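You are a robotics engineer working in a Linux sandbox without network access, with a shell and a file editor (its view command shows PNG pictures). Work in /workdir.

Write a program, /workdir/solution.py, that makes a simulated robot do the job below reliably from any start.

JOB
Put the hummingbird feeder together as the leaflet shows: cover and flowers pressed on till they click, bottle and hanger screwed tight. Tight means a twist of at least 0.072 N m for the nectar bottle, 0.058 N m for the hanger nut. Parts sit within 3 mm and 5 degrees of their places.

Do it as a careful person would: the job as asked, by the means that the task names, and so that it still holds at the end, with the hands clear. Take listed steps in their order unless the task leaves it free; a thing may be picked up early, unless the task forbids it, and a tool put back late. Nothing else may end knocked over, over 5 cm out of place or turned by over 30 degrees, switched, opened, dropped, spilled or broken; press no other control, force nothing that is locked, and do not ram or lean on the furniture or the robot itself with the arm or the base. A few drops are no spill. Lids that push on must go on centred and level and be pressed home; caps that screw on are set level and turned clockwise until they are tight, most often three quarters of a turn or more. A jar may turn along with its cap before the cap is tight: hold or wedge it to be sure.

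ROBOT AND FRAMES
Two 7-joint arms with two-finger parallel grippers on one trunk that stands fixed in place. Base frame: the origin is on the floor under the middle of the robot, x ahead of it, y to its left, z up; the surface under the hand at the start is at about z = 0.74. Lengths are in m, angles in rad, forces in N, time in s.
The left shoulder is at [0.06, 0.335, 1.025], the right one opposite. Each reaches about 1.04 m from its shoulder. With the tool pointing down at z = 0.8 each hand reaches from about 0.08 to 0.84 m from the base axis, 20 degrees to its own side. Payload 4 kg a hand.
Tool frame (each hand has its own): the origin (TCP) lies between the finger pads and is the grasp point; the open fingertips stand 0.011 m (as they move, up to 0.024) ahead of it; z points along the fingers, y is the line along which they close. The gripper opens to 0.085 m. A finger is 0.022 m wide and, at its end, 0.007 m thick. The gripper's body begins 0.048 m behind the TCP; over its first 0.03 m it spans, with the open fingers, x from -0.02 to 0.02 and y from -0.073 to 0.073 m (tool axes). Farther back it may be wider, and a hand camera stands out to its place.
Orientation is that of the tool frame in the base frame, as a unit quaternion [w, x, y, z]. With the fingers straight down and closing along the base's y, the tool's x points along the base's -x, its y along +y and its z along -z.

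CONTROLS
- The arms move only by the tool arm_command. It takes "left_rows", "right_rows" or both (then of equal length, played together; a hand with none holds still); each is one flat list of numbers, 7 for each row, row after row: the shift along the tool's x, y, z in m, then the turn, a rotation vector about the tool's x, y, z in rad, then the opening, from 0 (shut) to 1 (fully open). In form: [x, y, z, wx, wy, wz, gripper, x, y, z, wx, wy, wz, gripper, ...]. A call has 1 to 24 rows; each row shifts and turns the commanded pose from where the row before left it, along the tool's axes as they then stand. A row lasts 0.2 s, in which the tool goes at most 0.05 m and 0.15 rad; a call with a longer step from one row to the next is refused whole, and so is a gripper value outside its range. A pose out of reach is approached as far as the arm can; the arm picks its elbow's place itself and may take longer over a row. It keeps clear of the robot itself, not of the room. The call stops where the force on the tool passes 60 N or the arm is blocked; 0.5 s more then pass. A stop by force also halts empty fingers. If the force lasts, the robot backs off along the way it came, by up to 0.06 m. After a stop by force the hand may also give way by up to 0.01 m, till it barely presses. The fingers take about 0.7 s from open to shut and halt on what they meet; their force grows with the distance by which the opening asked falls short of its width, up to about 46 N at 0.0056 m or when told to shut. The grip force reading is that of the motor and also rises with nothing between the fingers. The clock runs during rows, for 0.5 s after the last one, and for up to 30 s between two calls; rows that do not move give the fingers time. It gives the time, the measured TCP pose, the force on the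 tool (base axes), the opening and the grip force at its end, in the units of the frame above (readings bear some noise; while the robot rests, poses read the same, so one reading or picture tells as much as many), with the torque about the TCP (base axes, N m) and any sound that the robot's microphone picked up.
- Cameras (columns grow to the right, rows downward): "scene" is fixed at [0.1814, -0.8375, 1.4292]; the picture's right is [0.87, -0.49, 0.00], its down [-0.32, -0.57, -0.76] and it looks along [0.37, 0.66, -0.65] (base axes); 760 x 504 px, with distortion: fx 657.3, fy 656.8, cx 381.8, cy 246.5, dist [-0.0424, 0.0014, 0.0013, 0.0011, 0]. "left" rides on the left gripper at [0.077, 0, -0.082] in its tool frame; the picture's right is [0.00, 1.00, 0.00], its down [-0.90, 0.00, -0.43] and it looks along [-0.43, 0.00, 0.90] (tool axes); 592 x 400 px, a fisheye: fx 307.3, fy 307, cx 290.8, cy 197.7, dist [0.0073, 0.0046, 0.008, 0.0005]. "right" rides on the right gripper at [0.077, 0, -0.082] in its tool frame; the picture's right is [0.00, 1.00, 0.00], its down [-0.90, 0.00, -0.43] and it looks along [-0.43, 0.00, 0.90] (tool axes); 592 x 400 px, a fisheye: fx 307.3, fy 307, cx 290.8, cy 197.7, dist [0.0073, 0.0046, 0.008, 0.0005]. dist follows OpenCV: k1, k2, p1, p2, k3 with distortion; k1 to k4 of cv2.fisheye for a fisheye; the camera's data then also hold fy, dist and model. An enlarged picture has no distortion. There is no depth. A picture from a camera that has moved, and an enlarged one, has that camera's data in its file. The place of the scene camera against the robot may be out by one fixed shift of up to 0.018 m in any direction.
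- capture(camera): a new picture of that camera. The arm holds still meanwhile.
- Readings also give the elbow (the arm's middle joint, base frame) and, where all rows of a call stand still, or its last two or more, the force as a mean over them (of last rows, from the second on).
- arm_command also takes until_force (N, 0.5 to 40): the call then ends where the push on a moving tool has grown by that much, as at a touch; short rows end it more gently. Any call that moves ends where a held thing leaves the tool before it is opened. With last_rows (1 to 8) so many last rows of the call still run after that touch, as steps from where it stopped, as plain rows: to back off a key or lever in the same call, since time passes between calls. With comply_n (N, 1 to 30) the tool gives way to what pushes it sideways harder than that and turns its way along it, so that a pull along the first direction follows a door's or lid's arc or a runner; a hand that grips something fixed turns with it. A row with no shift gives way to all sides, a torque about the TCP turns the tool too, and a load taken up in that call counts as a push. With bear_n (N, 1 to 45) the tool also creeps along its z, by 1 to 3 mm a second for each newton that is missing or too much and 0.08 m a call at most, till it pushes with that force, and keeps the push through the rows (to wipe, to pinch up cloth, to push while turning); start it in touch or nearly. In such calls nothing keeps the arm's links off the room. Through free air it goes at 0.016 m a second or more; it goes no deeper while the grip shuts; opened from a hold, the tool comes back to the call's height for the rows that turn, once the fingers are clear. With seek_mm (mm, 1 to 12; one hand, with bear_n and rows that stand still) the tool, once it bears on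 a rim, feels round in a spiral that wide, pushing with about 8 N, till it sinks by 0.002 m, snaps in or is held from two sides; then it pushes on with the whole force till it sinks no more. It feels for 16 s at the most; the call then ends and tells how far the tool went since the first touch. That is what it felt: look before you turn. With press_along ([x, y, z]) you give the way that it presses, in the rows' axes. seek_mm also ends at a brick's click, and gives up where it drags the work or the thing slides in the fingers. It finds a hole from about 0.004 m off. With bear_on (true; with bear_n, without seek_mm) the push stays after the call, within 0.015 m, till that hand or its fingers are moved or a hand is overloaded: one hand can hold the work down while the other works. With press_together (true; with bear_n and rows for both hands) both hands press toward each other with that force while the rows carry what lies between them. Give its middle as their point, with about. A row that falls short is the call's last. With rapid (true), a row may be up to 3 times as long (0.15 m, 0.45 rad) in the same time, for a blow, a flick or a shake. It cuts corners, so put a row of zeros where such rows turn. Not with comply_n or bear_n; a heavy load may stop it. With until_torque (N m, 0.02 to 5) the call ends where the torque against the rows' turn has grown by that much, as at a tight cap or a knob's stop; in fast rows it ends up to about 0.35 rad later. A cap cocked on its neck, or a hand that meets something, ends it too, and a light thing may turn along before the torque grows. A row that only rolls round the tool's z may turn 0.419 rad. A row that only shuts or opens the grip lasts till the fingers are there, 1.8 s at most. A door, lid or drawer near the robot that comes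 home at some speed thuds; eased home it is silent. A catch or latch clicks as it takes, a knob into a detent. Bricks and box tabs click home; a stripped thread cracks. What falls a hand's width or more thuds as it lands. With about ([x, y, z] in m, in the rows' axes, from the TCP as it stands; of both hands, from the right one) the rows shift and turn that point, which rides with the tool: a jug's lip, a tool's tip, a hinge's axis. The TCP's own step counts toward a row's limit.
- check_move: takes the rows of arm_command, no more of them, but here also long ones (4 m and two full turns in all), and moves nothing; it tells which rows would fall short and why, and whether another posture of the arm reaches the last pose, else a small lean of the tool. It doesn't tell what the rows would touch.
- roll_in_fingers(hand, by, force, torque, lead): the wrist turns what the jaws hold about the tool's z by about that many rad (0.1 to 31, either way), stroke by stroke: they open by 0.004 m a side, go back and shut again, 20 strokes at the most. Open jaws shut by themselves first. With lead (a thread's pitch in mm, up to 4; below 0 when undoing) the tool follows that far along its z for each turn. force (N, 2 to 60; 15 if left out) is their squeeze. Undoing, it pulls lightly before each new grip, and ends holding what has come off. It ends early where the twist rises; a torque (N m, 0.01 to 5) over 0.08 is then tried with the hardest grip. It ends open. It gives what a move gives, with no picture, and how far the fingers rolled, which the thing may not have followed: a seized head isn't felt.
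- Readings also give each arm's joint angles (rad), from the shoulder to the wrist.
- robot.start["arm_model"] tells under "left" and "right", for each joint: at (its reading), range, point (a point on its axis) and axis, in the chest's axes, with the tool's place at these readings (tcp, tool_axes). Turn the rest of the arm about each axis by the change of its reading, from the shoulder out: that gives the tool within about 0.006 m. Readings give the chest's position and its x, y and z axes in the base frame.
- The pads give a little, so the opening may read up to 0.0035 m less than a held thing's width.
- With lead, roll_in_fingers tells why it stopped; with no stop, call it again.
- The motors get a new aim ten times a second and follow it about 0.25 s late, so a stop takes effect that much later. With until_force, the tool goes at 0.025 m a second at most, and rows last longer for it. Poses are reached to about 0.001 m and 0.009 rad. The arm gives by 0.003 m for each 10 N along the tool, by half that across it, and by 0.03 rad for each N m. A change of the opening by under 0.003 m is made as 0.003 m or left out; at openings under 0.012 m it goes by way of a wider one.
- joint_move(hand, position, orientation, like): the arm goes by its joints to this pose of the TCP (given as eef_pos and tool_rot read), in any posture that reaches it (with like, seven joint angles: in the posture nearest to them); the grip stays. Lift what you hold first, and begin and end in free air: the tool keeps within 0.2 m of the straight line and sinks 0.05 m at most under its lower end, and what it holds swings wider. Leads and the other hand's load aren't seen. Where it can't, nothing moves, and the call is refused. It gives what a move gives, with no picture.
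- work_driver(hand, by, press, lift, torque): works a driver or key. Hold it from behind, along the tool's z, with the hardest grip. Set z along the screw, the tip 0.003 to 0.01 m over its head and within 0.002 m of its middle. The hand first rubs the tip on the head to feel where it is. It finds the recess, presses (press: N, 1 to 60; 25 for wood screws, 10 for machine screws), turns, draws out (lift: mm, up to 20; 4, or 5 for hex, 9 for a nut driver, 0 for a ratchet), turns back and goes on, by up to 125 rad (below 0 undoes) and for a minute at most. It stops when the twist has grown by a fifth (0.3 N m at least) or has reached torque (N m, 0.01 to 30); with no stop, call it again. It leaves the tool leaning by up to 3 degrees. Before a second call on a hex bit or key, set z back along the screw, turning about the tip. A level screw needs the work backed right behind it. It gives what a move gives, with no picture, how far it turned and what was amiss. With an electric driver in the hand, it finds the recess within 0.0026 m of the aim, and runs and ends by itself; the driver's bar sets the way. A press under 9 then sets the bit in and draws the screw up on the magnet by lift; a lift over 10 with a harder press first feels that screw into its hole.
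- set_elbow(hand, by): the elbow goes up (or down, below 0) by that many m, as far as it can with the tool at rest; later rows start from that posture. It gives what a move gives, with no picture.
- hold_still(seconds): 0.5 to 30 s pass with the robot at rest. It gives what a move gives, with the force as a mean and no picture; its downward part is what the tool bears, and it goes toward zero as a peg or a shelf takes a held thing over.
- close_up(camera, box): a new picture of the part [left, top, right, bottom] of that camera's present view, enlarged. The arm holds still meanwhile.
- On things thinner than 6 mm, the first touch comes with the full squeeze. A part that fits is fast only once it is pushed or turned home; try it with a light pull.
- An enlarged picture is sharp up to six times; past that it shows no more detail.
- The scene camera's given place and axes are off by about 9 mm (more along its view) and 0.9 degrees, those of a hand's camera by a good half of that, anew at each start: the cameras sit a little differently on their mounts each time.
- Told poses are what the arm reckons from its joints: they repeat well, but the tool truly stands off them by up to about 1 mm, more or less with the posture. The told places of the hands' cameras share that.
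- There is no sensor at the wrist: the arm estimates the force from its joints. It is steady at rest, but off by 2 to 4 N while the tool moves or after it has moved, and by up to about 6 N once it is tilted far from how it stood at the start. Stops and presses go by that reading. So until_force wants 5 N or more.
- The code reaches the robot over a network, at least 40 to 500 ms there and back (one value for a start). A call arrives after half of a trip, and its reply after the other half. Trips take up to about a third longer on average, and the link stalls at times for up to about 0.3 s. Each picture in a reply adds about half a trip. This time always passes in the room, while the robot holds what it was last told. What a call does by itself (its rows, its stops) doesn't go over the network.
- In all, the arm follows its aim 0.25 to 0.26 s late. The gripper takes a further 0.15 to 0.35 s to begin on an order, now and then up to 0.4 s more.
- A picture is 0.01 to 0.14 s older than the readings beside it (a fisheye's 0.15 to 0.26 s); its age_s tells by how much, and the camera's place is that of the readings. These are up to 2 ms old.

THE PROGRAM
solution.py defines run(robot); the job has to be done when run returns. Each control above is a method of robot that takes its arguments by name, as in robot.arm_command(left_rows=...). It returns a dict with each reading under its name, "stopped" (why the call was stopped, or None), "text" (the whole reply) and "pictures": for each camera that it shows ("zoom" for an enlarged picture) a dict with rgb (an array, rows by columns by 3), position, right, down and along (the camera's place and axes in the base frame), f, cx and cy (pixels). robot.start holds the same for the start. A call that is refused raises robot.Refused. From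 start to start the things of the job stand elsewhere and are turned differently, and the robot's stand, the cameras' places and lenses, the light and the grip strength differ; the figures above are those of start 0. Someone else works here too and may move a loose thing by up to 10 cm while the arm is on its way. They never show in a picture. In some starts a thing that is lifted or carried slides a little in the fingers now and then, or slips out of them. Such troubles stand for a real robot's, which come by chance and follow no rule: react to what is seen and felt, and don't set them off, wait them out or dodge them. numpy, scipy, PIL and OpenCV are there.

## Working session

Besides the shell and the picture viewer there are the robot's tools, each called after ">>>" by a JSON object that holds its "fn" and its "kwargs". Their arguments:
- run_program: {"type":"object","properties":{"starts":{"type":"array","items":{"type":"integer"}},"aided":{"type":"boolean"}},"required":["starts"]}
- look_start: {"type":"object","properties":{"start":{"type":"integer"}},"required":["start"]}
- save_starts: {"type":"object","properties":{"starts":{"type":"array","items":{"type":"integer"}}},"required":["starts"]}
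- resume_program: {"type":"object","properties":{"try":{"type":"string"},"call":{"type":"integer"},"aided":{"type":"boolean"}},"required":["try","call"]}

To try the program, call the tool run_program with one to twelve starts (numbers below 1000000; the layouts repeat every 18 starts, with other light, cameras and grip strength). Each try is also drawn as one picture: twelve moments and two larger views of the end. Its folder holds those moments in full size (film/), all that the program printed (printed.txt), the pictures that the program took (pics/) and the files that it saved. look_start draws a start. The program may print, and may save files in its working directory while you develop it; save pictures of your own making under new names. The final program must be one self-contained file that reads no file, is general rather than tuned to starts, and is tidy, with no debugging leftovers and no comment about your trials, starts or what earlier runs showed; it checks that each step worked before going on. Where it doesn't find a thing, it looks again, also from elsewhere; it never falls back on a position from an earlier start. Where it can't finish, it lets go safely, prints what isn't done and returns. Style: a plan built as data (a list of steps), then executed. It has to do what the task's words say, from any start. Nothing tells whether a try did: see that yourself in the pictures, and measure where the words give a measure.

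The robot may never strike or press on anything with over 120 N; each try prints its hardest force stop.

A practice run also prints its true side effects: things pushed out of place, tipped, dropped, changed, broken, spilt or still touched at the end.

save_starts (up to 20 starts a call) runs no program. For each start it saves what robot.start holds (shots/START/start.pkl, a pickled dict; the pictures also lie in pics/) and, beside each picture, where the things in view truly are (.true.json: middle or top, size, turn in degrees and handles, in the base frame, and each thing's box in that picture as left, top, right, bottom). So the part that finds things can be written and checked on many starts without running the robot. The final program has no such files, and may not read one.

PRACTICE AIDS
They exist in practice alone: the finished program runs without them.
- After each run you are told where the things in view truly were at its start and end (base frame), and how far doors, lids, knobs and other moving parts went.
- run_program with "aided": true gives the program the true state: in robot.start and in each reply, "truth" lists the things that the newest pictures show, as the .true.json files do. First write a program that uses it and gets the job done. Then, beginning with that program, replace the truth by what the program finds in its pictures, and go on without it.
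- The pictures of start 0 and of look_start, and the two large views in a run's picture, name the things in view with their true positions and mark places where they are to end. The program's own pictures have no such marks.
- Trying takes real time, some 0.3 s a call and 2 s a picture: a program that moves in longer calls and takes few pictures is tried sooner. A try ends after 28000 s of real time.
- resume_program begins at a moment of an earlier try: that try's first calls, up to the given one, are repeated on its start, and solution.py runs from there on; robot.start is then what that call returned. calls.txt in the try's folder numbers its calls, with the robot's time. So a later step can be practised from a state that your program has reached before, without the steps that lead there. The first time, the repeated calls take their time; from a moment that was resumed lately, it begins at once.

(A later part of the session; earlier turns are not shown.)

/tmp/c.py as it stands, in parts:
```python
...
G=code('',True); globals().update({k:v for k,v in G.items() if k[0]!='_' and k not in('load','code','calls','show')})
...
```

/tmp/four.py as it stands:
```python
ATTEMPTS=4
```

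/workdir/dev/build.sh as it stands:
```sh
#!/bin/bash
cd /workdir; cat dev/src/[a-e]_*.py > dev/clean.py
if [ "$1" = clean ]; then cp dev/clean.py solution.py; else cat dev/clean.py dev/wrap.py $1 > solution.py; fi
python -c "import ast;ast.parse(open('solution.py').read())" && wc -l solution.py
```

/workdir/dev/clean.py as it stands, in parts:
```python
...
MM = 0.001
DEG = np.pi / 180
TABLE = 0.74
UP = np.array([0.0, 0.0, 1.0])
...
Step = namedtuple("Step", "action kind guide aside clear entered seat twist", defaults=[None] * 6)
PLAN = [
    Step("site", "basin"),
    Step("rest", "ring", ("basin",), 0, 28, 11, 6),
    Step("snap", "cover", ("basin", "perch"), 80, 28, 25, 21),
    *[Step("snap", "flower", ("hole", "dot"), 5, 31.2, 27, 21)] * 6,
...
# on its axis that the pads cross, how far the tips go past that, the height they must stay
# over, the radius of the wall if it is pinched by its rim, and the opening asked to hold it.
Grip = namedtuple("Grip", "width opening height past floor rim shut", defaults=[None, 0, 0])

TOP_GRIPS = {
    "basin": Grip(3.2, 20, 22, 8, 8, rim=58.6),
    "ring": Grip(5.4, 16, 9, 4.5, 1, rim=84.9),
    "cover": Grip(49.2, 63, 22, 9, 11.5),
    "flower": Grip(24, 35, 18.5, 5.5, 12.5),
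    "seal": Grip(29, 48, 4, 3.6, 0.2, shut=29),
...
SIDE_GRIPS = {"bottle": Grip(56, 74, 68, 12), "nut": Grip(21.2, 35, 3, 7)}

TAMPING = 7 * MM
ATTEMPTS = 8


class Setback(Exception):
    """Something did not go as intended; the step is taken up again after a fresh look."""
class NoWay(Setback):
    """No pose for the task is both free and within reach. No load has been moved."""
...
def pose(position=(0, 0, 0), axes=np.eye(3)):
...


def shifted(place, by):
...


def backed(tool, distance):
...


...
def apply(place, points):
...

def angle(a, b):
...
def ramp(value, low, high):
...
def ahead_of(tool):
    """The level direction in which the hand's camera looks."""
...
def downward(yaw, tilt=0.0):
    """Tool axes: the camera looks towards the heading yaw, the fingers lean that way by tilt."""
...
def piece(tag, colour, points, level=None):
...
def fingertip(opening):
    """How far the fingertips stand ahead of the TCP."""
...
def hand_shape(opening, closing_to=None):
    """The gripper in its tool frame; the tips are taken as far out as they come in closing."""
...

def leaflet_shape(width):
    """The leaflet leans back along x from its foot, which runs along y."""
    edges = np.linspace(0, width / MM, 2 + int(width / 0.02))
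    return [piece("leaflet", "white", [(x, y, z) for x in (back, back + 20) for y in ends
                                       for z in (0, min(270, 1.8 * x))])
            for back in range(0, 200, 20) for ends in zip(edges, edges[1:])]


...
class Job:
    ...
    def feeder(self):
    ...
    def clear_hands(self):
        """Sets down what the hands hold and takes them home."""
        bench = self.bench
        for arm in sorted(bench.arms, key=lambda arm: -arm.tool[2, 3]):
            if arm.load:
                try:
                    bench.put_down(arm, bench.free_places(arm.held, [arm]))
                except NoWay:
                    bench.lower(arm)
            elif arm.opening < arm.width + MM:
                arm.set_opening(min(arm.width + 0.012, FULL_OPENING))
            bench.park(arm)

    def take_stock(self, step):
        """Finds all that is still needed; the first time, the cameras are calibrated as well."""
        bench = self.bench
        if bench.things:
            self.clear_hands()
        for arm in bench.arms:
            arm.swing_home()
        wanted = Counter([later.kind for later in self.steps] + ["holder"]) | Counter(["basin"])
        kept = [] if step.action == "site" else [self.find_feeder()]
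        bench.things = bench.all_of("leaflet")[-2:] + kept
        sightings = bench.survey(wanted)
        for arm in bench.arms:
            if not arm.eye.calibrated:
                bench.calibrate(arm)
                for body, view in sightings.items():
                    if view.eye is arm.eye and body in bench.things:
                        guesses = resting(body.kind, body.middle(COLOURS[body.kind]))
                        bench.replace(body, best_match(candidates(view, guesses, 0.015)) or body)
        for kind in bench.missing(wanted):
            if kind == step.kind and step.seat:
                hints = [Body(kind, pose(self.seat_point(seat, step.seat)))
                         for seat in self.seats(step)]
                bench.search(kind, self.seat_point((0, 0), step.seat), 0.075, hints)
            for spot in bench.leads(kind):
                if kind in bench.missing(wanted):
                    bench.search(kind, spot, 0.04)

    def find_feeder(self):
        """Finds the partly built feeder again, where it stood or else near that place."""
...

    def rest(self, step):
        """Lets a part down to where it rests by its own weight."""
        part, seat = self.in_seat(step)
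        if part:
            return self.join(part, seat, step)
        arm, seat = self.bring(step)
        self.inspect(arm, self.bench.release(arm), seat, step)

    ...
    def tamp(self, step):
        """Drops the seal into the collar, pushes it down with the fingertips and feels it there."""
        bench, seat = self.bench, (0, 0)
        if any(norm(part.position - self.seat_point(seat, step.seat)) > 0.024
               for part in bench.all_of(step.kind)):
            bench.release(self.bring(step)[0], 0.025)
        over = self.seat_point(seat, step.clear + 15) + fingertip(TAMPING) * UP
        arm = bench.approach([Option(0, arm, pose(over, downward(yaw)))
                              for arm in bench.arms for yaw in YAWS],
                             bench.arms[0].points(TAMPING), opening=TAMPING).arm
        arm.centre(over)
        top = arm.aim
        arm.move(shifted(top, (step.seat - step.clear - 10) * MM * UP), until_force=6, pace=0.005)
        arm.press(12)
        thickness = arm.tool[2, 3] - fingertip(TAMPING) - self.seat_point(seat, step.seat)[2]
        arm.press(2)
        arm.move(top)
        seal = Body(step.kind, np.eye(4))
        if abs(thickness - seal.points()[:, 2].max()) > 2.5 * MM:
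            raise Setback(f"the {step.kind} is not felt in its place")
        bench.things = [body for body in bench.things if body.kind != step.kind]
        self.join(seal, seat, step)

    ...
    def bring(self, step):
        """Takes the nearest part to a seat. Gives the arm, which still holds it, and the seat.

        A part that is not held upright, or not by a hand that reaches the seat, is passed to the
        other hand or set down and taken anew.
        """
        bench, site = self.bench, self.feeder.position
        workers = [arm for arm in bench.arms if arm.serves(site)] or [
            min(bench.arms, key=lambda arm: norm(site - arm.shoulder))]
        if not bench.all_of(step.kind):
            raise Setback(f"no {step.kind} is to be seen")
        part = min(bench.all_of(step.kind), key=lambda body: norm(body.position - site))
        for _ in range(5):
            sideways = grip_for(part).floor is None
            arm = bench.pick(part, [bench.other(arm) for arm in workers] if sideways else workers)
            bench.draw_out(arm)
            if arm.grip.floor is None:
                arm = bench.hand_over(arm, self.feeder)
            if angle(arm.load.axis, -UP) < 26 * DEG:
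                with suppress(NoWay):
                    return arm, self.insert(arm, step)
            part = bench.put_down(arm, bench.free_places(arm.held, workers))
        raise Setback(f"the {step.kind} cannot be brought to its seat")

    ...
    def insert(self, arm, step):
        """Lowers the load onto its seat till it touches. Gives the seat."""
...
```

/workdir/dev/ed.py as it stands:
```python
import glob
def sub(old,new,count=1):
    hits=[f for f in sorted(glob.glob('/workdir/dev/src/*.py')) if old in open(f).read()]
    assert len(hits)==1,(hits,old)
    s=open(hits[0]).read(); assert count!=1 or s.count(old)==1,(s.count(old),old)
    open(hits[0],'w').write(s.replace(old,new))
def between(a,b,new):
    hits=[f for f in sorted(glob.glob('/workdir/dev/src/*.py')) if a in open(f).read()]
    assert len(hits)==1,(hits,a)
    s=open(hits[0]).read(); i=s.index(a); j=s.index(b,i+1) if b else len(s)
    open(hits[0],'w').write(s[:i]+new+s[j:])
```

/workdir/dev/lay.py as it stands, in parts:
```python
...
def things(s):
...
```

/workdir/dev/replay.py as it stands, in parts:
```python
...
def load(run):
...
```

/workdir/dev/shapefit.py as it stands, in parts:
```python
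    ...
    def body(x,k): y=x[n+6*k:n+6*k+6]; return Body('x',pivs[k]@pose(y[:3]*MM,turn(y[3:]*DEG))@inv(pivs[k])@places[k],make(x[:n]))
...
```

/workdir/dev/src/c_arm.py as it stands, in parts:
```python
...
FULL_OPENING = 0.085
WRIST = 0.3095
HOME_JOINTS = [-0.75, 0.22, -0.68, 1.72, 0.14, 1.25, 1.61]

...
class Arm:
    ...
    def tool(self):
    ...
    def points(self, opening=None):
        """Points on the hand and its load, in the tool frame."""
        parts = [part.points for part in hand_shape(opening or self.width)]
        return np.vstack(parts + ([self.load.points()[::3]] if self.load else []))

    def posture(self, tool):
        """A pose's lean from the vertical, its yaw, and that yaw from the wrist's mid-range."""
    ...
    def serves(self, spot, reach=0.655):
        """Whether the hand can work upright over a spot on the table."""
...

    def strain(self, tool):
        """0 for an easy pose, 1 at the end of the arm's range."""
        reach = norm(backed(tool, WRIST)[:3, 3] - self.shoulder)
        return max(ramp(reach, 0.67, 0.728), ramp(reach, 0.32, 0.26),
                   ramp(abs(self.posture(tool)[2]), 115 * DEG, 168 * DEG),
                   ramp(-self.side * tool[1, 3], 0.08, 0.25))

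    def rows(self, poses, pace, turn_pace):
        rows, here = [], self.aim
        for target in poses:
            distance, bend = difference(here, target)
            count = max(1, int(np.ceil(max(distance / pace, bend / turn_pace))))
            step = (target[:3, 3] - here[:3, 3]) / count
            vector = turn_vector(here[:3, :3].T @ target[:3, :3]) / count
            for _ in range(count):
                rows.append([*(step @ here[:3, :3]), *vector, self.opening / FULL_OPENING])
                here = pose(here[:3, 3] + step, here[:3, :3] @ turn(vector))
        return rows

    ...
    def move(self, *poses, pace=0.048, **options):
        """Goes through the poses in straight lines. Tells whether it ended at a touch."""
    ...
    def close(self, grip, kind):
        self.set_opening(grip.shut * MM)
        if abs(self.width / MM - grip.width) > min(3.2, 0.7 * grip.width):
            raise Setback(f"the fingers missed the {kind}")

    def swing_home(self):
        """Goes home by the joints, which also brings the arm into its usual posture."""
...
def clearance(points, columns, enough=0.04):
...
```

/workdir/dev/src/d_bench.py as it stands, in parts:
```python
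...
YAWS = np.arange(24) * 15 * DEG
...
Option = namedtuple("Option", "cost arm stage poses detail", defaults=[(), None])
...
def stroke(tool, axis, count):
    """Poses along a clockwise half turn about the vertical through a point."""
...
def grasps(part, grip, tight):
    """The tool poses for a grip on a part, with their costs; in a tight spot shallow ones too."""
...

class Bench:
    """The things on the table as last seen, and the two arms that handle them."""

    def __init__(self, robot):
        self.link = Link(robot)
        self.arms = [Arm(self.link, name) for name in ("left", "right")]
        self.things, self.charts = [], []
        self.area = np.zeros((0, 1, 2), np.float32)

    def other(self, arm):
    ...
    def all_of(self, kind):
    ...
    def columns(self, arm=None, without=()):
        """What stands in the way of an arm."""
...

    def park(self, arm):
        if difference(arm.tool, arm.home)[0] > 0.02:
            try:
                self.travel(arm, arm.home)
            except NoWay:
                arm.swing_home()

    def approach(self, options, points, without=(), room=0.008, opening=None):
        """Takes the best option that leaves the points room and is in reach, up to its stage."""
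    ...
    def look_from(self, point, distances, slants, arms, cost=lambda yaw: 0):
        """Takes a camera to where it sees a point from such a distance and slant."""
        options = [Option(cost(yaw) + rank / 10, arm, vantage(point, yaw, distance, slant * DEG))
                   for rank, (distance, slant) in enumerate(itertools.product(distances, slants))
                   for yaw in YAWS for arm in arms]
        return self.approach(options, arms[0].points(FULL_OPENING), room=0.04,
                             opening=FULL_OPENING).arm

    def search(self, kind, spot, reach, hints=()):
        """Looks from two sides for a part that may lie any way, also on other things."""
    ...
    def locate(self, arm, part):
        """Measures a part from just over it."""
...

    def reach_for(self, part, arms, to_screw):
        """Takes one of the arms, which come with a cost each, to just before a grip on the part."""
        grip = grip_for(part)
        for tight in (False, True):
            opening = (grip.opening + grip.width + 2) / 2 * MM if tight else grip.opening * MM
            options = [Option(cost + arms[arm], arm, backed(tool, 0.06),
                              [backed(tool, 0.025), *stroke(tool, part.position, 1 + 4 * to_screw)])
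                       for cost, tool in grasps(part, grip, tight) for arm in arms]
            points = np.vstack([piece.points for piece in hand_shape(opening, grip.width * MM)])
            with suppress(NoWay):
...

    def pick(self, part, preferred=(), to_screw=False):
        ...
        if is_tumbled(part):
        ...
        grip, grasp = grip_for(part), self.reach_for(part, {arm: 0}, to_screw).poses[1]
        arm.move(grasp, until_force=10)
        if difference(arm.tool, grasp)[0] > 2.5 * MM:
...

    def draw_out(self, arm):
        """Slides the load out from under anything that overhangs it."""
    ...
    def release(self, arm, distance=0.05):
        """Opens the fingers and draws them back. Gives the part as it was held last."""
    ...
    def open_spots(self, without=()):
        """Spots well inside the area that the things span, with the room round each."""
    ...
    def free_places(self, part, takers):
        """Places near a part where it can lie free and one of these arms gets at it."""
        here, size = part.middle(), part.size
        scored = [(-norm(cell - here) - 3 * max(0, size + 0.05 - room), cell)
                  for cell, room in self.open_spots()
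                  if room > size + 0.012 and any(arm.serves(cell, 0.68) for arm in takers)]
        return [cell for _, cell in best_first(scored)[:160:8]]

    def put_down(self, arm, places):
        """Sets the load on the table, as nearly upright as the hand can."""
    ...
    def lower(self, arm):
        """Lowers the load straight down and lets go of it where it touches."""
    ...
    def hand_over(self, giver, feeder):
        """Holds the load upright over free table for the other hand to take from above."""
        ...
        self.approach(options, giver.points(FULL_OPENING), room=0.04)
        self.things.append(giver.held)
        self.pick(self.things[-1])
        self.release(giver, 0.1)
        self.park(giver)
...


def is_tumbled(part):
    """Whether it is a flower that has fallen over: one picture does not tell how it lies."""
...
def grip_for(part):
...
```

View /workdir/runs/037_start15/film.png

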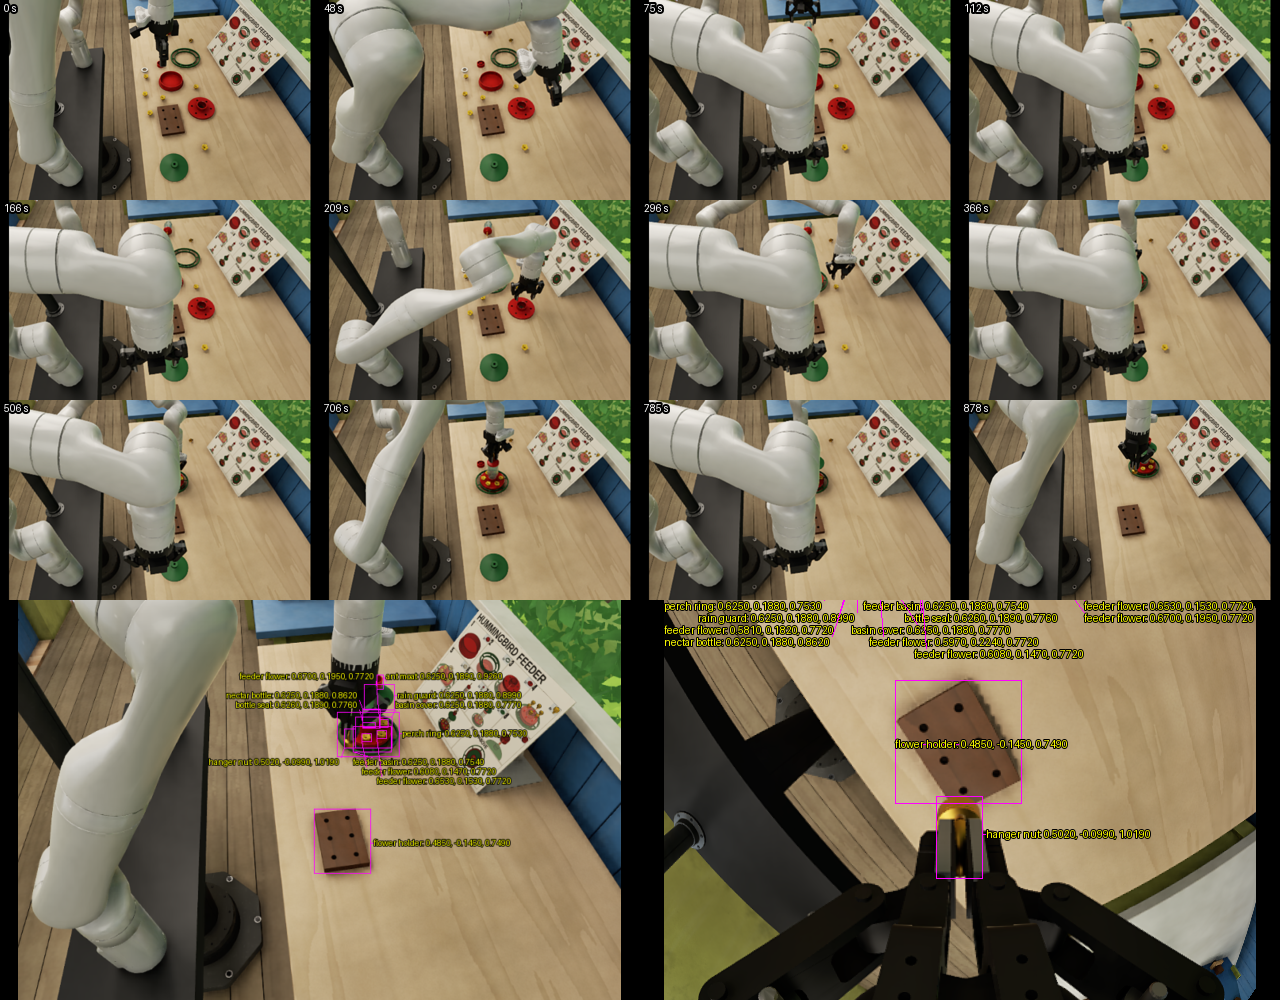

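```bash
cd /workdir; cat > /tmp/a.py <<'E'
exec(open('/tmp/c.py').read())
out=[]
for run in ['036_start15','036_start14','036_start16','036_start17','036_start7','035_start8','035_start11','035_start12','035_start13','034_start1','034_start3','034_start4','034_start9','029_start5','029_start6','029_start10']:
    d,L=load(run)
    for i,(n,k,r) in enumerate(L):
        if n!='arm_command' or isinstance(r,str): continue
        h='left' if 'left_rows' in k else 'right'
        t=pose(r[h+'_eef_pos'],Rotation.from_quat(np.roll(r[h+'_tool_rot'],-1)).as_matrix())
        out.append((run,i,h,t,np.array(r[h+'_joint angles']),np.array(r[h+'_elbow'])))
    am=L[0][2]['arm_model']['left']; del L
print([ (np.round(j['range'],2).tolist(),np.round(j['point'],3).tolist()) for j in (am['joints'] if 'joints' in am else am[:7])] if True else am)
pickle.dump(out,open('/tmp/post.pkl','wb'))
E
python /tmp/a.py; cat > /tmp/b.py <<'E'
exec(open('/tmp/c.py').read())
P=pickle.load(open('/tmp/post.pkl','rb'))
def nominal(t,side):
    S=np.array([0.06,0.335*side,1.025]); w=backed(t,WRIST)[:3,3]-S; r=norm(w); u=w/r
    up=UP-u*u[2]; up/=norm(up); along=(r*r+0.42**2-0.314**2)/(2*r)
    e=along*u+np.sqrt(max(0,0.42**2-along**2))*up
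    return np.degrees(angle(w-e,t[:3,2])),r,e+S
last=None
for run,i,h,t,j,e in P:
    tilt=np.degrees(angle(t[:3,2],-UP)); b,r,en=nominal(t,1 if h=='left' else -1)
    if (tilt>65 or abs(j[5])>1.95 and tilt>40) and (last is None or last[0]!=run or i-last[1]>0 and norm(last[2]-t[:3,3])>0.05):
        print(run[4:],i,h[0],np.round(t[:3,3],2),f'tilt {tilt:.0f} head {np.degrees(np.arctan2(t[1,2],t[0,2])):.0f} r {r:.2f} nominal {b:.0f} j6 {np.degrees(j[5]):.0f} j4 {np.degrees(j[3]):.0f} j7 {np.degrees(j[6]):.0f} elbow off {norm(en-e):.2f}'); last=(run,i,t[:3,3])
A=np.array([(nominal(t,1 if h=='left' else -1)[0],np.degrees(abs(j[5]))) for run,i,h,t,j,e in P if angle(t[:3,2],-UP)<60*DEG])
print(np.percentile(A[:,0],[1,50,99,100]),np.percentile(A[:,1]-A[:,0],[0,1,50,99,100]))
E
python /tmp/b.py
```

```text
Traceback (most recent call last):
  File "/tmp/a.py", line 11, in <module>
    print([ (np.round(j['range'],2).tolist(),np.round(j['point'],3).tolist()) for j in (am['joints'] if 'joints' in am else am[:7])] if True else am)
                                                                                                                            ~~^^^^
KeyError: slice(None, 7, None)
Traceback (most recent call last):
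  File "/tmp/b.py", line 2, in <module>
    P=pickle.load(open('/tmp/post.pkl','rb'))
                  ~~~~^^^^^^^^^^^^^^^^^^^^^^
FileNotFoundError: [Errno 2] No such file or directory: '/tmp/post.pkl'
```

```bash
cd /workdir; sed -i 's/^print(\[ (np.round.*$/print({k:np.round(v,3).tolist() for k,v in am.items() if k in ("range","point","at")})/' /tmp/a.py; python /tmp/a.py; python /tmp/b.py
```

```text
{'at': [-0.507, 0.488, -1.04, 1.553, 0.428, 1.349, 2.562], 'range': [[-3.054, 3.054], [-2.199, 2.199], [-3.054, 3.054], [0.035, 2.531], [-3.054, 3.054], [-2.042, 2.042], [-3.054, 3.054]], 'point': [[0.06, 0.33, -0.128], [0.057, 0.335, 0.0], [0.141, 0.388, 0.186], [0.224, 0.431, 0.374], [0.392, 0.315, 0.331], [0.478, 0.258, 0.307], [0.478, 0.258, 0.14]]}
start15 302 l [0.38 0.01 0.87] tilt 90 head -89 r 0.36 nominal 91 j6 10 j4 123 j7 138 elbow off 0.43
start15 312 l [0.38 0.11 0.87] tilt 90 head -90 r 0.36 nominal 87 j6 28 j4 121 j7 134 elbow off 0.38
start15 422 l [0.58 0.01 1.01] tilt 88 head -29 r 0.31 nominal 84 j6 -85 j4 133 j7 -14 elbow off 0.04
start15 423 l [ 0.49 -0.09  1.  ] tilt 114 head -30 r 0.37 nominal 123 j6 -117 j4 122 j7 -17 elbow off 0.05
start15 433 l [ 0.41 -0.05  0.95] tilt 114 head -30 r 0.32 nominal 135 j6 -117 j4 131 j7 -41 elbow off 0.11
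start15 434 l [0.4  0.05 0.97] tilt 114 head -30 r 0.25 nominal 154 j6 -118 j4 145 j7 -72 elbow off 0.20
start14 550 l [ 0.38 -0.09  0.87] tilt 90 head -90 r 0.38 nominal 93 j6 -2 j4 119 j7 117 elbow off 0.46
start14 560 l [0.38 0.01 0.87] tilt 90 head -90 r 0.36 nominal 91 j6 10 j4 123 j7 121 elbow off 0.44
start14 674 l [0.38 0.12 0.87] tilt 90 head -90 r 0.37 nominal 87 j6 34 j4 121 j7 85 elbow off 0.47
start16 354 l [0.38 0.11 0.87] tilt 89 head -90 r 0.36 nominal 87 j6 33 j4 121 j7 80 elbow off 0.48
start16 364 l [0.38 0.21 0.87] tilt 90 head -90 r 0.40 nominal 87 j6 50 j4 115 j7 91 elbow off 0.45
start17 301 l [ 0.62 -0.09  0.87] tilt 90 head -60 r 0.46 nominal 84 j6 -46 j4 103 j7 37 elbow off 0.28
start17 311 l [ 0.57 -0.01  0.87] tilt 90 head -60 r 0.39 nominal 94 j6 -50 j4 117 j7 39 elbow off 0.29
start17 413 r [0.62 0.08 0.87] tilt 90 head 89 r 0.59 nominal 84 j6 37 j4 74 j7 89 elbow off 0.35
start17 423 r [ 0.62 -0.02  0.87] tilt 90 head 89 r 0.58 nominal 89 j6 46 j4 76 j7 88 elbow off 0.36
start7 357 l [0.38 0.01 0.87] tilt 90 head -90 r 0.36 nominal 91 j6 10 j4 123 j7 114 elbow off 0.44
start7 367 l [0.38 0.11 0.87] tilt 90 head -90 r 0.36 nominal 87 j6 27 j4 121 j7 116 elbow off 0.41
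start7 562 l [0.38 0.02 0.87] tilt 90 head -90 r 0.35 nominal 90 j6 14 j4 123 j7 85 elbow off 0.47
start7 572 l [0.38 0.12 0.87] tilt 90 head -90 r 0.37 nominal 87 j6 33 j4 121 j7 87 elbow off 0.46
start8 396 l [0.48 0.1  0.85] tilt 77 head -89 r 0.44 nominal 79 j6 37 j4 107 j7 -28 elbow off 0.25
start8 407 l [0.44 0.21 0.88] tilt 84 head -90 r 0.43 nominal 88 j6 56 j4 108 j7 -35 elbow off 0.22
start8 509 l [ 0.52 -0.01  0.8 ] tilt 75 head -92 r 0.49 nominal 75 j6 32 j4 96 j7 46 elbow off 0.41
start8 510 l [0.44 0.02 0.87] tilt 90 head -90 r 0.41 nominal 90 j6 26 j4 113 j7 72 elbow off 0.48
start8 520 l [0.44 0.12 0.87] tilt 90 head -90 r 0.42 nominal 90 j6 39 j4 111 j7 86 elbow off 0.46
start11 375 l [0.38 0.01 0.87] tilt 90 head -90 r 0.36 nominal 91 j6 22 j4 123 j7 175 elbow off 0.37
start11 385 l [0.38 0.11 0.87] tilt 90 head -90 r 0.37 nominal 88 j6 36 j4 121 j7 153 elbow off 0.32
start11 480 r [ 0.38 -0.02  0.87] tilt 90 head 90 r 0.36 nominal 90 j6 22 j4 123 j7 60 elbow off 0.50
start11 490 r [ 0.38 -0.12  0.87] tilt 90 head 90 r 0.37 nominal 87 j6 36 j4 120 j7 80 elbow off 0.48
start12 325 l [0.44 0.01 0.87] tilt 90 head -75 r 0.34 nominal 97 j6 -28 j4 127 j7 41 elbow off 0.37
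start12 335 l [0.41 0.1  0.87] tilt 91 head -75 r 0.32 nominal 91 j6 -30 j4 129 j7 15 elbow off 0.33
start12 438 l [0.38 0.02 0.87] tilt 90 head -90 r 0.36 nominal 90 j6 -25 j4 123 j7 -5 elbow off 0.35
start12 448 l [0.38 0.12 0.87] tilt 90 head -90 r 0.37 nominal 87 j6 -44 j4 121 j7 -16 elbow off 0.26
start13 420 l [0.38 0.01 0.87] tilt 90 head -89 r 0.35 nominal 91 j6 10 j4 123 j7 110 elbow off 0.45
start13 430 l [0.38 0.11 0.87] tilt 90 head -90 r 0.36 nominal 87 j6 27 j4 122 j7 111 elbow off 0.42
start13 526 l [0.38 0.02 0.87] tilt 90 head -90 r 0.36 nominal 90 j6 20 j4 123 j7 62 elbow off 0.49
start13 536 l [0.38 0.12 0.87] tilt 90 head -90 r 0.36 nominal 87 j6 35 j4 121 j7 81 elbow off 0.48
start1 485 l [0.47 0.01 0.84] tilt 83 head -89 r 0.43 nominal 83 j6 18 j4 108 j7 118 elbow off 0.39
start1 520 r [ 0.38 -0.02  0.87] tilt 90 head 90 r 0.36 nominal 91 j6 12 j4 123 j7 110 elbow off 0.44
start1 530 r [ 0.38 -0.12  0.87] tilt 90 head 90 r 0.37 nominal 87 j6 30 j4 120 j7 112 elbow off 0.41
start3 297 l [0.41 0.06 0.83] tilt 79 head -89 r 0.37 nominal 79 j6 40 j4 120 j7 165 elbow off 0.22
start3 298 l [0.38 0.01 0.87] tilt 90 head -90 r 0.36 nominal 91 j6 21 j4 123 j7 175 elbow off 0.37
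start3 308 l [0.38 0.11 0.87] tilt 90 head -90 r 0.37 nominal 87 j6 35 j4 121 j7 154 elbow off 0.32
start3 411 l [0.38 0.02 0.87] tilt 90 head -90 r 0.36 nominal 90 j6 14 j4 123 j7 88 elbow off 0.46
start3 421 l [0.38 0.12 0.87] tilt 90 head -90 r 0.37 nominal 87 j6 32 j4 120 j7 90 elbow off 0.46
start4 330 r [ 0.38 -0.01  0.87] tilt 90 head 90 r 0.36 nominal 91 j6 12 j4 123 j7 87 elbow off 0.47
start4 340 r [ 0.38 -0.11  0.87] tilt 90 head 90 r 0.36 nominal 87 j6 31 j4 121 j7 89 elbow off 0.46
start4 443 l [0.38 0.02 0.87] tilt 90 head -90 r 0.36 nominal 90 j6 13 j4 123 j7 108 elbow off 0.45
start4 453 l [0.38 0.12 0.87] tilt 90 head -90 r 0.37 nominal 87 j6 30 j4 120 j7 109 elbow off 0.42
start9 358 l [0.44 0.01 0.87] tilt 90 head -75 r 0.34 nominal 96 j6 -12 j4 127 j7 70 elbow off 0.45
start9 368 l [0.41 0.1  0.87] tilt 90 head -75 r 0.32 nominal 91 j6 10 j4 130 j7 70 elbow off 0.48
start9 595 l [0.44 0.02 0.87] tilt 90 head -75 r 0.33 nominal 96 j6 -13 j4 127 j7 60 elbow off 0.43
start9 605 l [0.41 0.11 0.87] tilt 90 head -74 r 0.32 nominal 90 j6 16 j4 129 j7 61 elbow off 0.49
start5 301 l [ 0.59 -0.06  0.83] tilt 79 head -60 r 0.42 nominal 77 j6 -30 j4 111 j7 69 elbow off 0.39
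start5 302 l [ 0.62 -0.09  0.87] tilt 90 head -60 r 0.46 nominal 84 j6 -26 j4 103 j7 72 elbow off 0.40
start5 312 l [ 0.57 -0.01  0.87] tilt 90 head -60 r 0.39 nominal 93 j6 -26 j4 116 j7 73 elbow off 0.42
start5 400 l [ 0.59 -0.06  0.83] tilt 83 head -90 r 0.55 nominal 79 j6 33 j4 82 j7 90 elbow off 0.37
start5 401 l [ 0.62 -0.08  0.87] tilt 90 head -90 r 0.59 nominal 84 j6 39 j4 72 j7 89 elbow off 0.35
start5 411 l [0.62 0.02 0.87] tilt 90 head -90 r 0.58 nominal 90 j6 48 j4 75 j7 89 elbow off 0.36
start6 381 l [0.38 0.01 0.87] tilt 78 head -90 r 0.33 nominal 78 j6 2 j4 127 j7 122 elbow off 0.40
start6 391 l [0.38 0.11 0.89] tilt 78 head -90 r 0.33 nominal 77 j6 21 j4 127 j7 125 elbow off 0.35
start6 481 l [0.42 0.05 0.84] tilt 77 head -92 r 0.39 nominal 77 j6 21 j4 117 j7 65 elbow off 0.41
start6 482 l [0.38 0.02 0.87] tilt 90 head -90 r 0.36 nominal 91 j6 16 j4 122 j7 80 elbow off 0.47
start6 492 l [0.38 0.12 0.87] tilt 90 head -90 r 0.37 nominal 87 j6 35 j4 120 j7 83 elbow off 0.48
start10 363 l [0.44 0.01 0.87] tilt 90 head -90 r 0.41 nominal 90 j6 19 j4 113 j7 97 elbow off 0.44
start10 373 l [0.44 0.11 0.87] tilt 90 head -90 r 0.42 nominal 90 j6 35 j4 111 j7 97 elbow off 0.43
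start10 478 l [0.43 0.02 0.87] tilt 90 head -75 r 0.33 nominal 96 j6 -46 j4 127 j7 31 elbow off 0.28
start10 488 l [0.41 0.11 0.87] tilt 90 head -75 r 0.32 nominal 90 j6 -47 j4 130 j7 17 elbow off 0.23
[ 20.2729  64.3059  94.4889 114.1231] [-49.0905  -1.7594   0.4975  16.0801  29.5835]
```

```bash
cd /workdir; cat > /tmp/e.py <<'E'
exec(open('/workdir/dev/ed.py').read())
sub('''WRIST = 0.3095
''','''UPPER_ARM, FOREARM, WRIST = 0.42, 0.314, 0.3095
''')
between('''    def strain(self, tool):''','''    def rows(self''','''    def strain(self, tool):
        """0 for an easy pose, 1 at the end of the arm's range; the elbow is taken to be up."""
        wrist = backed(tool, WRIST)[:3, 3] - self.shoulder
        reach = norm(wrist)
        along = (reach ** 2 + UPPER_ARM ** 2 - FOREARM ** 2) / (2 * reach)
        upward = UP - wrist * wrist[2] / reach ** 2
        elbow = (along * wrist / reach
                 + np.sqrt(max(0, UPPER_ARM ** 2 - along ** 2)) * upward / norm(upward))
        return max(ramp(reach, 0.67, 0.728), ramp(reach, 0.32, 0.26),
                   ramp(angle(wrist - elbow, tool[:3, 2]), 100 * DEG, 117 * DEG),
                   ramp(abs(self.posture(tool)[2]), 115 * DEG, 168 * DEG),
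                   ramp(-self.side * tool[1, 3], 0.08, 0.25))

''')
sub('''    def park(self, arm):
''','''    def park(self, arm):
        """Takes an arm home. Where no straight way is open, it swings there from high up."""
''')
sub('''            except NoWay:
                arm.swing_home()
''','''            except NoWay:
                arm.move(shifted(arm.aim, max(0, 1.12 - arm.aim[2, 3]) * UP))
                arm.swing_home()
''')
# grips
sub('''# over, the radius of the wall if it is pinched by its rim, and the opening asked to hold it.
Grip = namedtuple("Grip", "width opening height past floor rim shut", defaults=[None, 0, 0])''',
'''# over, the radius of the wall if it is pinched by its rim, the opening asked to hold it, and
# by how much the width felt may differ.
Grip = namedtuple("Grip", "width opening height past floor rim shut play",
                  defaults=[0, 0, None, 0, 0, 3.2])''')
sub('min(3.2, 0.7 * grip.width)','min(grip.play, 0.7 * grip.width)')
sub('''class Bench:
''','''def rough_grasps(part):
    """Tool poses that take a part across any of its sides, with their costs and its width (mm)."""
    points, middle = part.points(), part.middle()
    for yaw, tilt in itertools.product(YAWS, np.arange(-45, 46, 15) * DEG):
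        axes = downward(yaw, tilt)
        level = max(part.bottom + (2 + 11 * np.sin(abs(tilt))) * MM, middle[2] - 0.012)
        tips = middle + axes[:, 2] * (level - middle[2]) / axes[2, 2]
        local = (points - tips) @ axes
        across = local[(abs(local[:, 0]) < 11 * MM) & (local[:, 2] < 0), 1]
        if len(across) > 2:
            tips, width = tips + axes[:, 1] * (across.max() + across.min()) / 2, np.ptp(across)
            yield (abs(tilt) + angle(part.axis, -axes[:, 2]),
                   backed(pose(tips, axes), fingertip(width)), width / MM)


def ways_to_hold(part, anyhow):
    """Grips on a part, each with its tool poses and the room it wants, the proper ones first."""
    grip = grip_for(part)
    yield grip, grasps(part, grip, False), 0.008
    yield grip._replace(opening=(grip.opening + grip.width + 2) / 2), grasps(part, grip, True), 0.004
    rough = list(rough_grasps(part)) if anyhow else []
    for width in range(10, 80, 5):
        yield (Grip(width - 2.5, width + 8, play=np.inf),
               [(cost, tool) for cost, tool, across in rough if width - 5 < across <= width], 0.004)


class Bench:
''')
between('''    def reach_for(self, part, arms, to_screw):''','''        arm.move(grasp, until_force=10)''','''    def reach_for(self, part, arms, to_screw, anyhow):
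        """Takes one of the arms, which come with a cost each, to just before a grip on the part."""
        for grip, tools, room in ways_to_hold(part, anyhow):
            options = [Option(cost + arms[arm], arm, backed(tool, 0.06),
                              [backed(tool, 0.025), *stroke(tool, part.position, 1 + 4 * to_screw)],
                              grip) for cost, tool in tools for arm in arms]
            hand = hand_shape(grip.opening * MM, grip.width * MM)
            with suppress(NoWay):
                return self.approach(options, np.vstack([piece.points for piece in hand]), [part],
                                     room, grip.opening * MM)
        raise NoWay(f"no hand can get at the {part.kind}")

    def pick(self, part, preferred=(), to_screw=False, anyhow=False):
        """Closes a free hand on the part; with anyhow, by any free side if it is hemmed in."""
        if is_tumbled(part):
            self.things.remove(part)
            part = self.search(part.kind, part.middle(), 0.025, [part])
            if part is None:
                raise Setback("a flower that has fallen over is not to be made out")
        arms = {arm: 0 if arm in preferred else 1 for arm in self.arms if not arm.load}
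        arm = self.reach_for(part, arms, to_screw, anyhow).arm
        part = self.locate(arm, part)
        choice = self.reach_for(part, {arm: 0}, to_screw, anyhow)
        grip, grasp = choice.detail, choice.poses[1]
''')
E
python /tmp/e.py; grep -n "grip\.opening\|grip\.floor\|grip\.height\|grip\.past" dev/src/*.py
```

```text
dev/src/d_bench.py:45:    sideways = grip.floor is None
dev/src/d_bench.py:60:        past = grip.past
dev/src/d_bench.py:62:            past = min(past, (grip.height - grip.floor - 11 * np.sin(askew)) / np.cos(askew))
dev/src/d_bench.py:64:            point = apply(frame, np.array([0, rim, grip.height]) * MM)
dev/src/d_bench.py:91:    yield grip._replace(opening=(grip.opening + grip.width + 2) / 2), grasps(part, grip, True), 0.004
dev/src/d_bench.py:341:            hand = hand_shape(grip.opening * MM, grip.width * MM)
dev/src/d_bench.py:344:                                     room, grip.opening * MM)
dev/src/d_bench.py:381:        arm.set_opening(arm.grip.opening * MM)
dev/src/d_bench.py:402:        load, points = arm.load, arm.points(arm.grip.opening * MM)
dev/src/d_bench.py:431:            foot = np.array([x, y * giver.side, height - giver.grip.height * MM])
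dev/src/e_job.py:186:            if arm.grip.floor is None:
dev/src/e_job.py:217:        hand = hand_shape(arm.grip.opening * MM, arm.grip.width * MM)
dev/src/e_job.py:242:        pivot = backed(view.tool, arm.grip.past * MM - fingertip(arm.width))
dev/src/e_job.py:271:            arm.set_opening(arm.grip.opening * MM)
dev/src/e_job.py:273:            tool = gripping(part.position + arm.grip.height * MM * UP,
dev/src/e_job.py:274:                            downward(np.arctan2(first[1], first[0])), arm.grip, arm.grip.past)
```

```bash
cd /workdir; cat > /tmp/e.py <<'E'
exec(open('/workdir/dev/ed.py').read())
between('''def ways_to_hold(part, anyhow):''','''class Bench:''','''def ways_to_hold(part, anyhow):
    """Grips on a part, the proper ones first, with the opening, poses and room for each."""
    grip = grip_for(part)
    yield grip, grip.opening, grasps(part, grip, False), 0.008
    yield grip, (grip.opening + grip.width + 2) / 2, grasps(part, grip, True), 0.004
    rough = list(rough_grasps(part)) if anyhow else []
    for width in range(10, 80, 5):
        tools = [(cost, tool) for cost, tool, across in rough if width - 5 < across <= width]
        yield Grip(width - 2.5, width + 8, play=np.inf), width + 8, tools, 0.004


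''')
sub('for grip, tools, room in ways_to_hold','for grip, opening, tools, room in ways_to_hold')
sub('''            hand = hand_shape(grip.opening * MM, grip.width * MM)
            with suppress(NoWay):
                return self.approach(options, np.vstack([piece.points for piece in hand]), [part],
                                     room, grip.opening * MM)''','''            with suppress(NoWay):
                return self.approach(options, hand_points(opening * MM, grip.width * MM), [part],
                                     room, opening * MM)''')
sub('''def leaflet_shape(width):''','''def hand_points(opening, closing_to=None):
    return np.vstack([part.points for part in hand_shape(opening, closing_to)])


def leaflet_shape(width):''')
sub('''        parts = [part.points for part in hand_shape(opening or self.width)]
        return np.vstack(parts + ([self.load.points()[::3]] if self.load else []))''','''        hand = hand_points(opening or self.width)
        return np.vstack([hand, self.load.points()[::3]]) if self.load else hand''')
sub('''        hand = hand_shape(arm.grip.opening * MM, arm.grip.width * MM)
        choice = bench.approach(options, np.vstack([piece.points for piece in hand]), room=0.004)''','''        hand = hand_points(arm.grip.opening * MM, arm.grip.width * MM)
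        choice = bench.approach(options, hand, room=0.004)''')
sub('bench.arms[0].points(TAMPING), opening=TAMPING','hand_points(TAMPING), opening=TAMPING')
sub('''        return self.approach(options, arms[0].points(FULL_OPENING), room=0.04,
                             opening=FULL_OPENING).arm''','''        return self.approach(options, hand_points(FULL_OPENING), (), 0.04, FULL_OPENING).arm''')
sub('''            sideways = grip_for(part).floor is None
            arm = bench.pick(part, [bench.other(arm) for arm in workers] if sideways else workers)
            bench.draw_out(arm)
            if arm.grip.floor is None:
                arm = bench.hand_over(arm, self.feeder)
            if angle(arm.load.axis, -UP) < 26 * DEG:
                with suppress(NoWay):
                    return arm, self.insert(arm, step)
''','''            sideways = grip_for(part) in SIDE_GRIPS.values()
            arm = bench.pick(part, map(bench.other, workers) if sideways else workers, anyhow=True)
            bench.draw_out(arm)
            with suppress(NoWay):
                if arm.grip in SIDE_GRIPS.values():
                    arm = bench.hand_over(arm, self.feeder)
                if arm.grip is TOP_GRIPS[step.kind] and angle(arm.load.axis, -UP) < 26 * DEG:
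                    return arm, self.insert(arm, step)
''')
sub('map(bench.other, workers) if sideways else workers, anyhow=True)','helpers if sideways else workers, anyhow=True)')
sub('''        if not bench.all_of(step.kind):
            raise Setback(f"no {step.kind} is to be seen")''','''        helpers = [bench.other(arm) for arm in workers]
        if not bench.all_of(step.kind):
            raise Setback(f"no {step.kind} is to be seen")''')
sub('''        A part that is not held upright, or not by a hand that reaches the seat, is passed to the
        other hand or set down and taken anew.''','''        A part that is not held properly and upright, or not by a hand that reaches the seat, is
        passed to the other hand or set down in the open and taken anew.''')
sub('''        self.things.append(giver.held)
        self.pick(self.things[-1])
        self.release(giver, 0.1)''','''        standing = list(self.things)
        try:
            self.things.append(giver.held)
            self.pick(self.things[-1])
        finally:
            self.things = standing
        self.release(giver, 0.1)''')
sub('''        """Sets down what the hands hold and takes them home."""
        bench = self.bench
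        for arm in sorted(bench.arms, key=lambda arm: -arm.tool[2, 3]):
            if arm.load:
                try:
                    bench.put_down(arm, bench.free_places(arm.held, [arm]))
                except NoWay:
                    bench.lower(arm)
            elif''','''        """Sets down what the hands hold and takes them home."""
        bench = self.bench
        for arm in sorted(bench.arms, key=lambda arm: -arm.tool[2, 3]):
            if arm.load:
                with suppress(Setback):
                    bench.put_down(arm, bench.free_places(arm.held, [arm]))
            if arm.load:
                bench.lower(arm)
            elif''')
E
python /tmp/e.py; dev/build.sh; cat > /tmp/a.py <<'E'
exec(open('/tmp/c.py').read())
import types
class Fake:
    class Refused(Exception): pass
    def __init__(s,start): s.start=start
def job_at(state,run,call):
    d,L=load(run); st=dict(L[call][2]); ns=dict(G); exec(open(state).read(),ns)
    return G['Job'](Fake(st))
class Stop(BaseException): pass
job=job_at('/tmp/state16.py','036_start16',455); b=job.bench
G['Bench'].park=lambda s,a:None
G['Arm'].can_reach=lambda s,p,q=():True
G['Arm'].move=lambda s,*p,**k:None
nut=b.all_of('nut')[0]; print(nut.position,nut.axis,job.feeder.position)
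t=time.time(); c=b.reach_for(nut,{a:0 for a in b.arms},False,True); print(time.time()-t,c.detail,c.arm.name,c.cost); print(c.poses[1])
E
python /tmp/a.py
```

```text
1879 solution.py
[ 0.6154 -0.0039  0.7544] [ 0.5555 -0.7638 -0.3287] [ 0.5207 -0.0333  0.7402]Traceback (most recent call last):
  File "/tmp/a.py", line 15, in <module>
    t=time.time(); c=b.reach_for(nut,{a:0 for a in b.arms},False,True); print(time.time()-t,c.detail,c.arm.name,c.cost); print(c.poses[1])
                     ~~~~~~~~~~~^^^^^^^^^^^^^^^^^^^^^^^^^^^^^^^^^^^^^^
  File "/workdir/dev/clean.py", line 1417, in reach_for
    raise NoWay(f"no hand can get at the {part.kind}")
NoWay: no hand can get at the nut
```

```bash
cd /workdir; sed -i '$d' /tmp/a.py; cp /tmp/a.py /tmp/base.py; cat >> /tmp/a.py <<'E'
cols=b.columns(without=[nut]); R=[]
for cost,tool,w in rough_grasps(nut):
    W=5*np.ceil(w/5); P=hand_points((W+8)*MM,(W-2.5)*MM)
    g=[clearance(apply(t,P),cols) for t in (backed(tool,0.06),backed(tool,0.025),tool)]
    R.append((round(min(g)*1e3,1),np.round(np.array(g)*1e3,1),round(w),round(np.degrees(angle(tool[:3,2],-UP))),round(np.degrees(np.arctan2(*ahead_of(tool)[1::-1]))),round((apply(tool,P)[:,2].min()-TABLE)*1e3,1),[round(a.strain(backed(tool,0.06)),2) for a in b.arms]))
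for r in sorted(R,key=lambda r:-r[0])[:12]: print(r)
print(nut.middle(),[ (t.kind,np.round(t.position,3)) for t in b.things])
E
python /tmp/a.py
```

```text
[ 0.6154 -0.0039  0.7544] [ 0.5555 -0.7638 -0.3287] [ 0.5207 -0.0333  0.7402]
(np.float64(1.5), array([32. , 13.8,  1.5]), 40, 30, 15, np.float64(1.6), [np.float64(2.45), np.float64(2.92)])
(np.float64(1.5), array([5.2, 2.8, 1.5]), 40, 30, -165, np.float64(1.6), [np.float64(2.45), np.float64(2.92)])
(np.float64(1.2), array([32.8, 10.9,  1.2]), 40, 15, -165, np.float64(1.6), [np.float64(1.27), np.float64(1.41)])
(np.float64(0.1), array([29.1, 13.8,  0.1]), 39, 30, 0, np.float64(1.6), [np.float64(2.9), np.float64(2.66)])
(np.float64(-0.2), array([27.8, 11. , -0.2]), 39, 15, 180, np.float64(1.6), [np.float64(1.52), np.float64(1.26)])
(np.float64(-2.9), array([ 0.2, -2.9,  0.1]), 39, 30, 180, np.float64(1.6), [np.float64(2.9), np.float64(2.66)])
(np.float64(-3.1), array([27.2, 12.7, -3.1]), 38, 45, 45, np.float64(1.8), [np.float64(1.82), np.float64(4.24)])
(np.float64(-3.1), array([ 1.8,  3.9, -3.1]), 38, 45, -135, np.float64(1.8), [np.float64(1.82), np.float64(4.24)])
(np.float64(-3.5), array([33.3,  8.5, -3.5]), 38, 30, 45, np.float64(1.8), [np.float64(1.15), np.float64(2.9)])
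(np.float64(-3.5), array([27.8,  8.7, -3.5]), 40, 15, -135, np.float64(2.2), [np.float64(0.55), np.float64(1.4)])
(np.float64(-3.5), array([31.3,  8.5, -3.5]), 38, 30, -135, np.float64(1.8), [np.float64(1.15), np.float64(2.9)])
(np.float64(-3.8), array([27.2,  8.3, -3.8]), 33, 15, 150, np.float64(1.8), [np.float64(1.75), np.float64(0.71)])
[ 0.6248 -0.0169  0.7521] [('leaflet', array([ 0.748, -0.194,  0.74 ])), ('leaflet', array([ 0.728, -0.268,  0.74 ])), ('leaflet', array([ 0.756, -0.288,  0.74 ])), ('basin', array([ 0.521, -0.033,  0.74 ])), ('nut', array([ 0.615, -0.004,  0.754])), ('leaflet', array([ 0.73 , -0.272,  0.74 ])), ('leaflet', array([ 0.748, -0.256,  0.74 ])), ('leaflet', array([ 0.728, -0.272,  0.74 ])), ('holder', array([ 0.435, -0.296,  0.74 ])), ('leaflet', array([ 0.76 , -0.116,  0.74 ])), ('leaflet', array([ 0.736, -0.272,  0.74 ]))]
```

```bash
cd /workdir; cat > /tmp/e.py <<'E'
exec(open('/workdir/dev/ed.py').read())
sub('''    Step("site", "basin"),
''','''    Step("site", "basin"),
    Step("make_room", "basin"),
''')
sub('''TAMPING = 7 * MM
''','''TAMPING = 7 * MM
SITE_RADIUS = 0.115
''')
sub('''    def rest(self, step):''','''    def make_room(self, step):
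        """Moves away the bottle or the nut if the feeder would grow up too close to it."""
        bench, site = self.bench, self.feeder.position
        for part in [body for body in bench.things if body.kind in SIDE_GRIPS]:
            if norm((part.points() - site)[:, :2], axis=1).min() < SITE_RADIUS:
                arm = bench.pick(part, anyhow=True)
                bench.put_down(arm, bench.free_places(arm.held, bench.arms))

    def rest(self, step):''')
sub('''        scored = [(-norm(cell - here) - 3 * max(0, size + 0.05 - room), cell)
                  for cell, room in self.open_spots()
                  if room > size + 0.012 and any(arm.serves(cell, 0.68) for arm in takers)]
''','''        scored = []
        for cell, room in self.open_spots():
            if room > size + 0.012 and any(arm.serves(cell, 0.68) for arm in takers):
                room = min([room] + [norm(cell - basin.position) - SITE_RADIUS
                                     for basin in self.all_of("basin")])
                scored.append((-norm(cell - here) - 3 * max(0, size + 0.05 - room), cell))
''')
sub('''        wanted = Counter([later.kind for later in self.steps] + ["holder"]) | Counter(["basin"])
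        kept = [] if step.action == "site" else [self.find_feeder()]''','''        wanted = Counter([later.kind for later in self.steps if later.seat] + ["basin", "holder"])
        kept = [self.find_feeder()] if step.seat else []''')
E
python /tmp/e.py; dev/build.sh /tmp/four.py
```

```text
1893 solution.py
```

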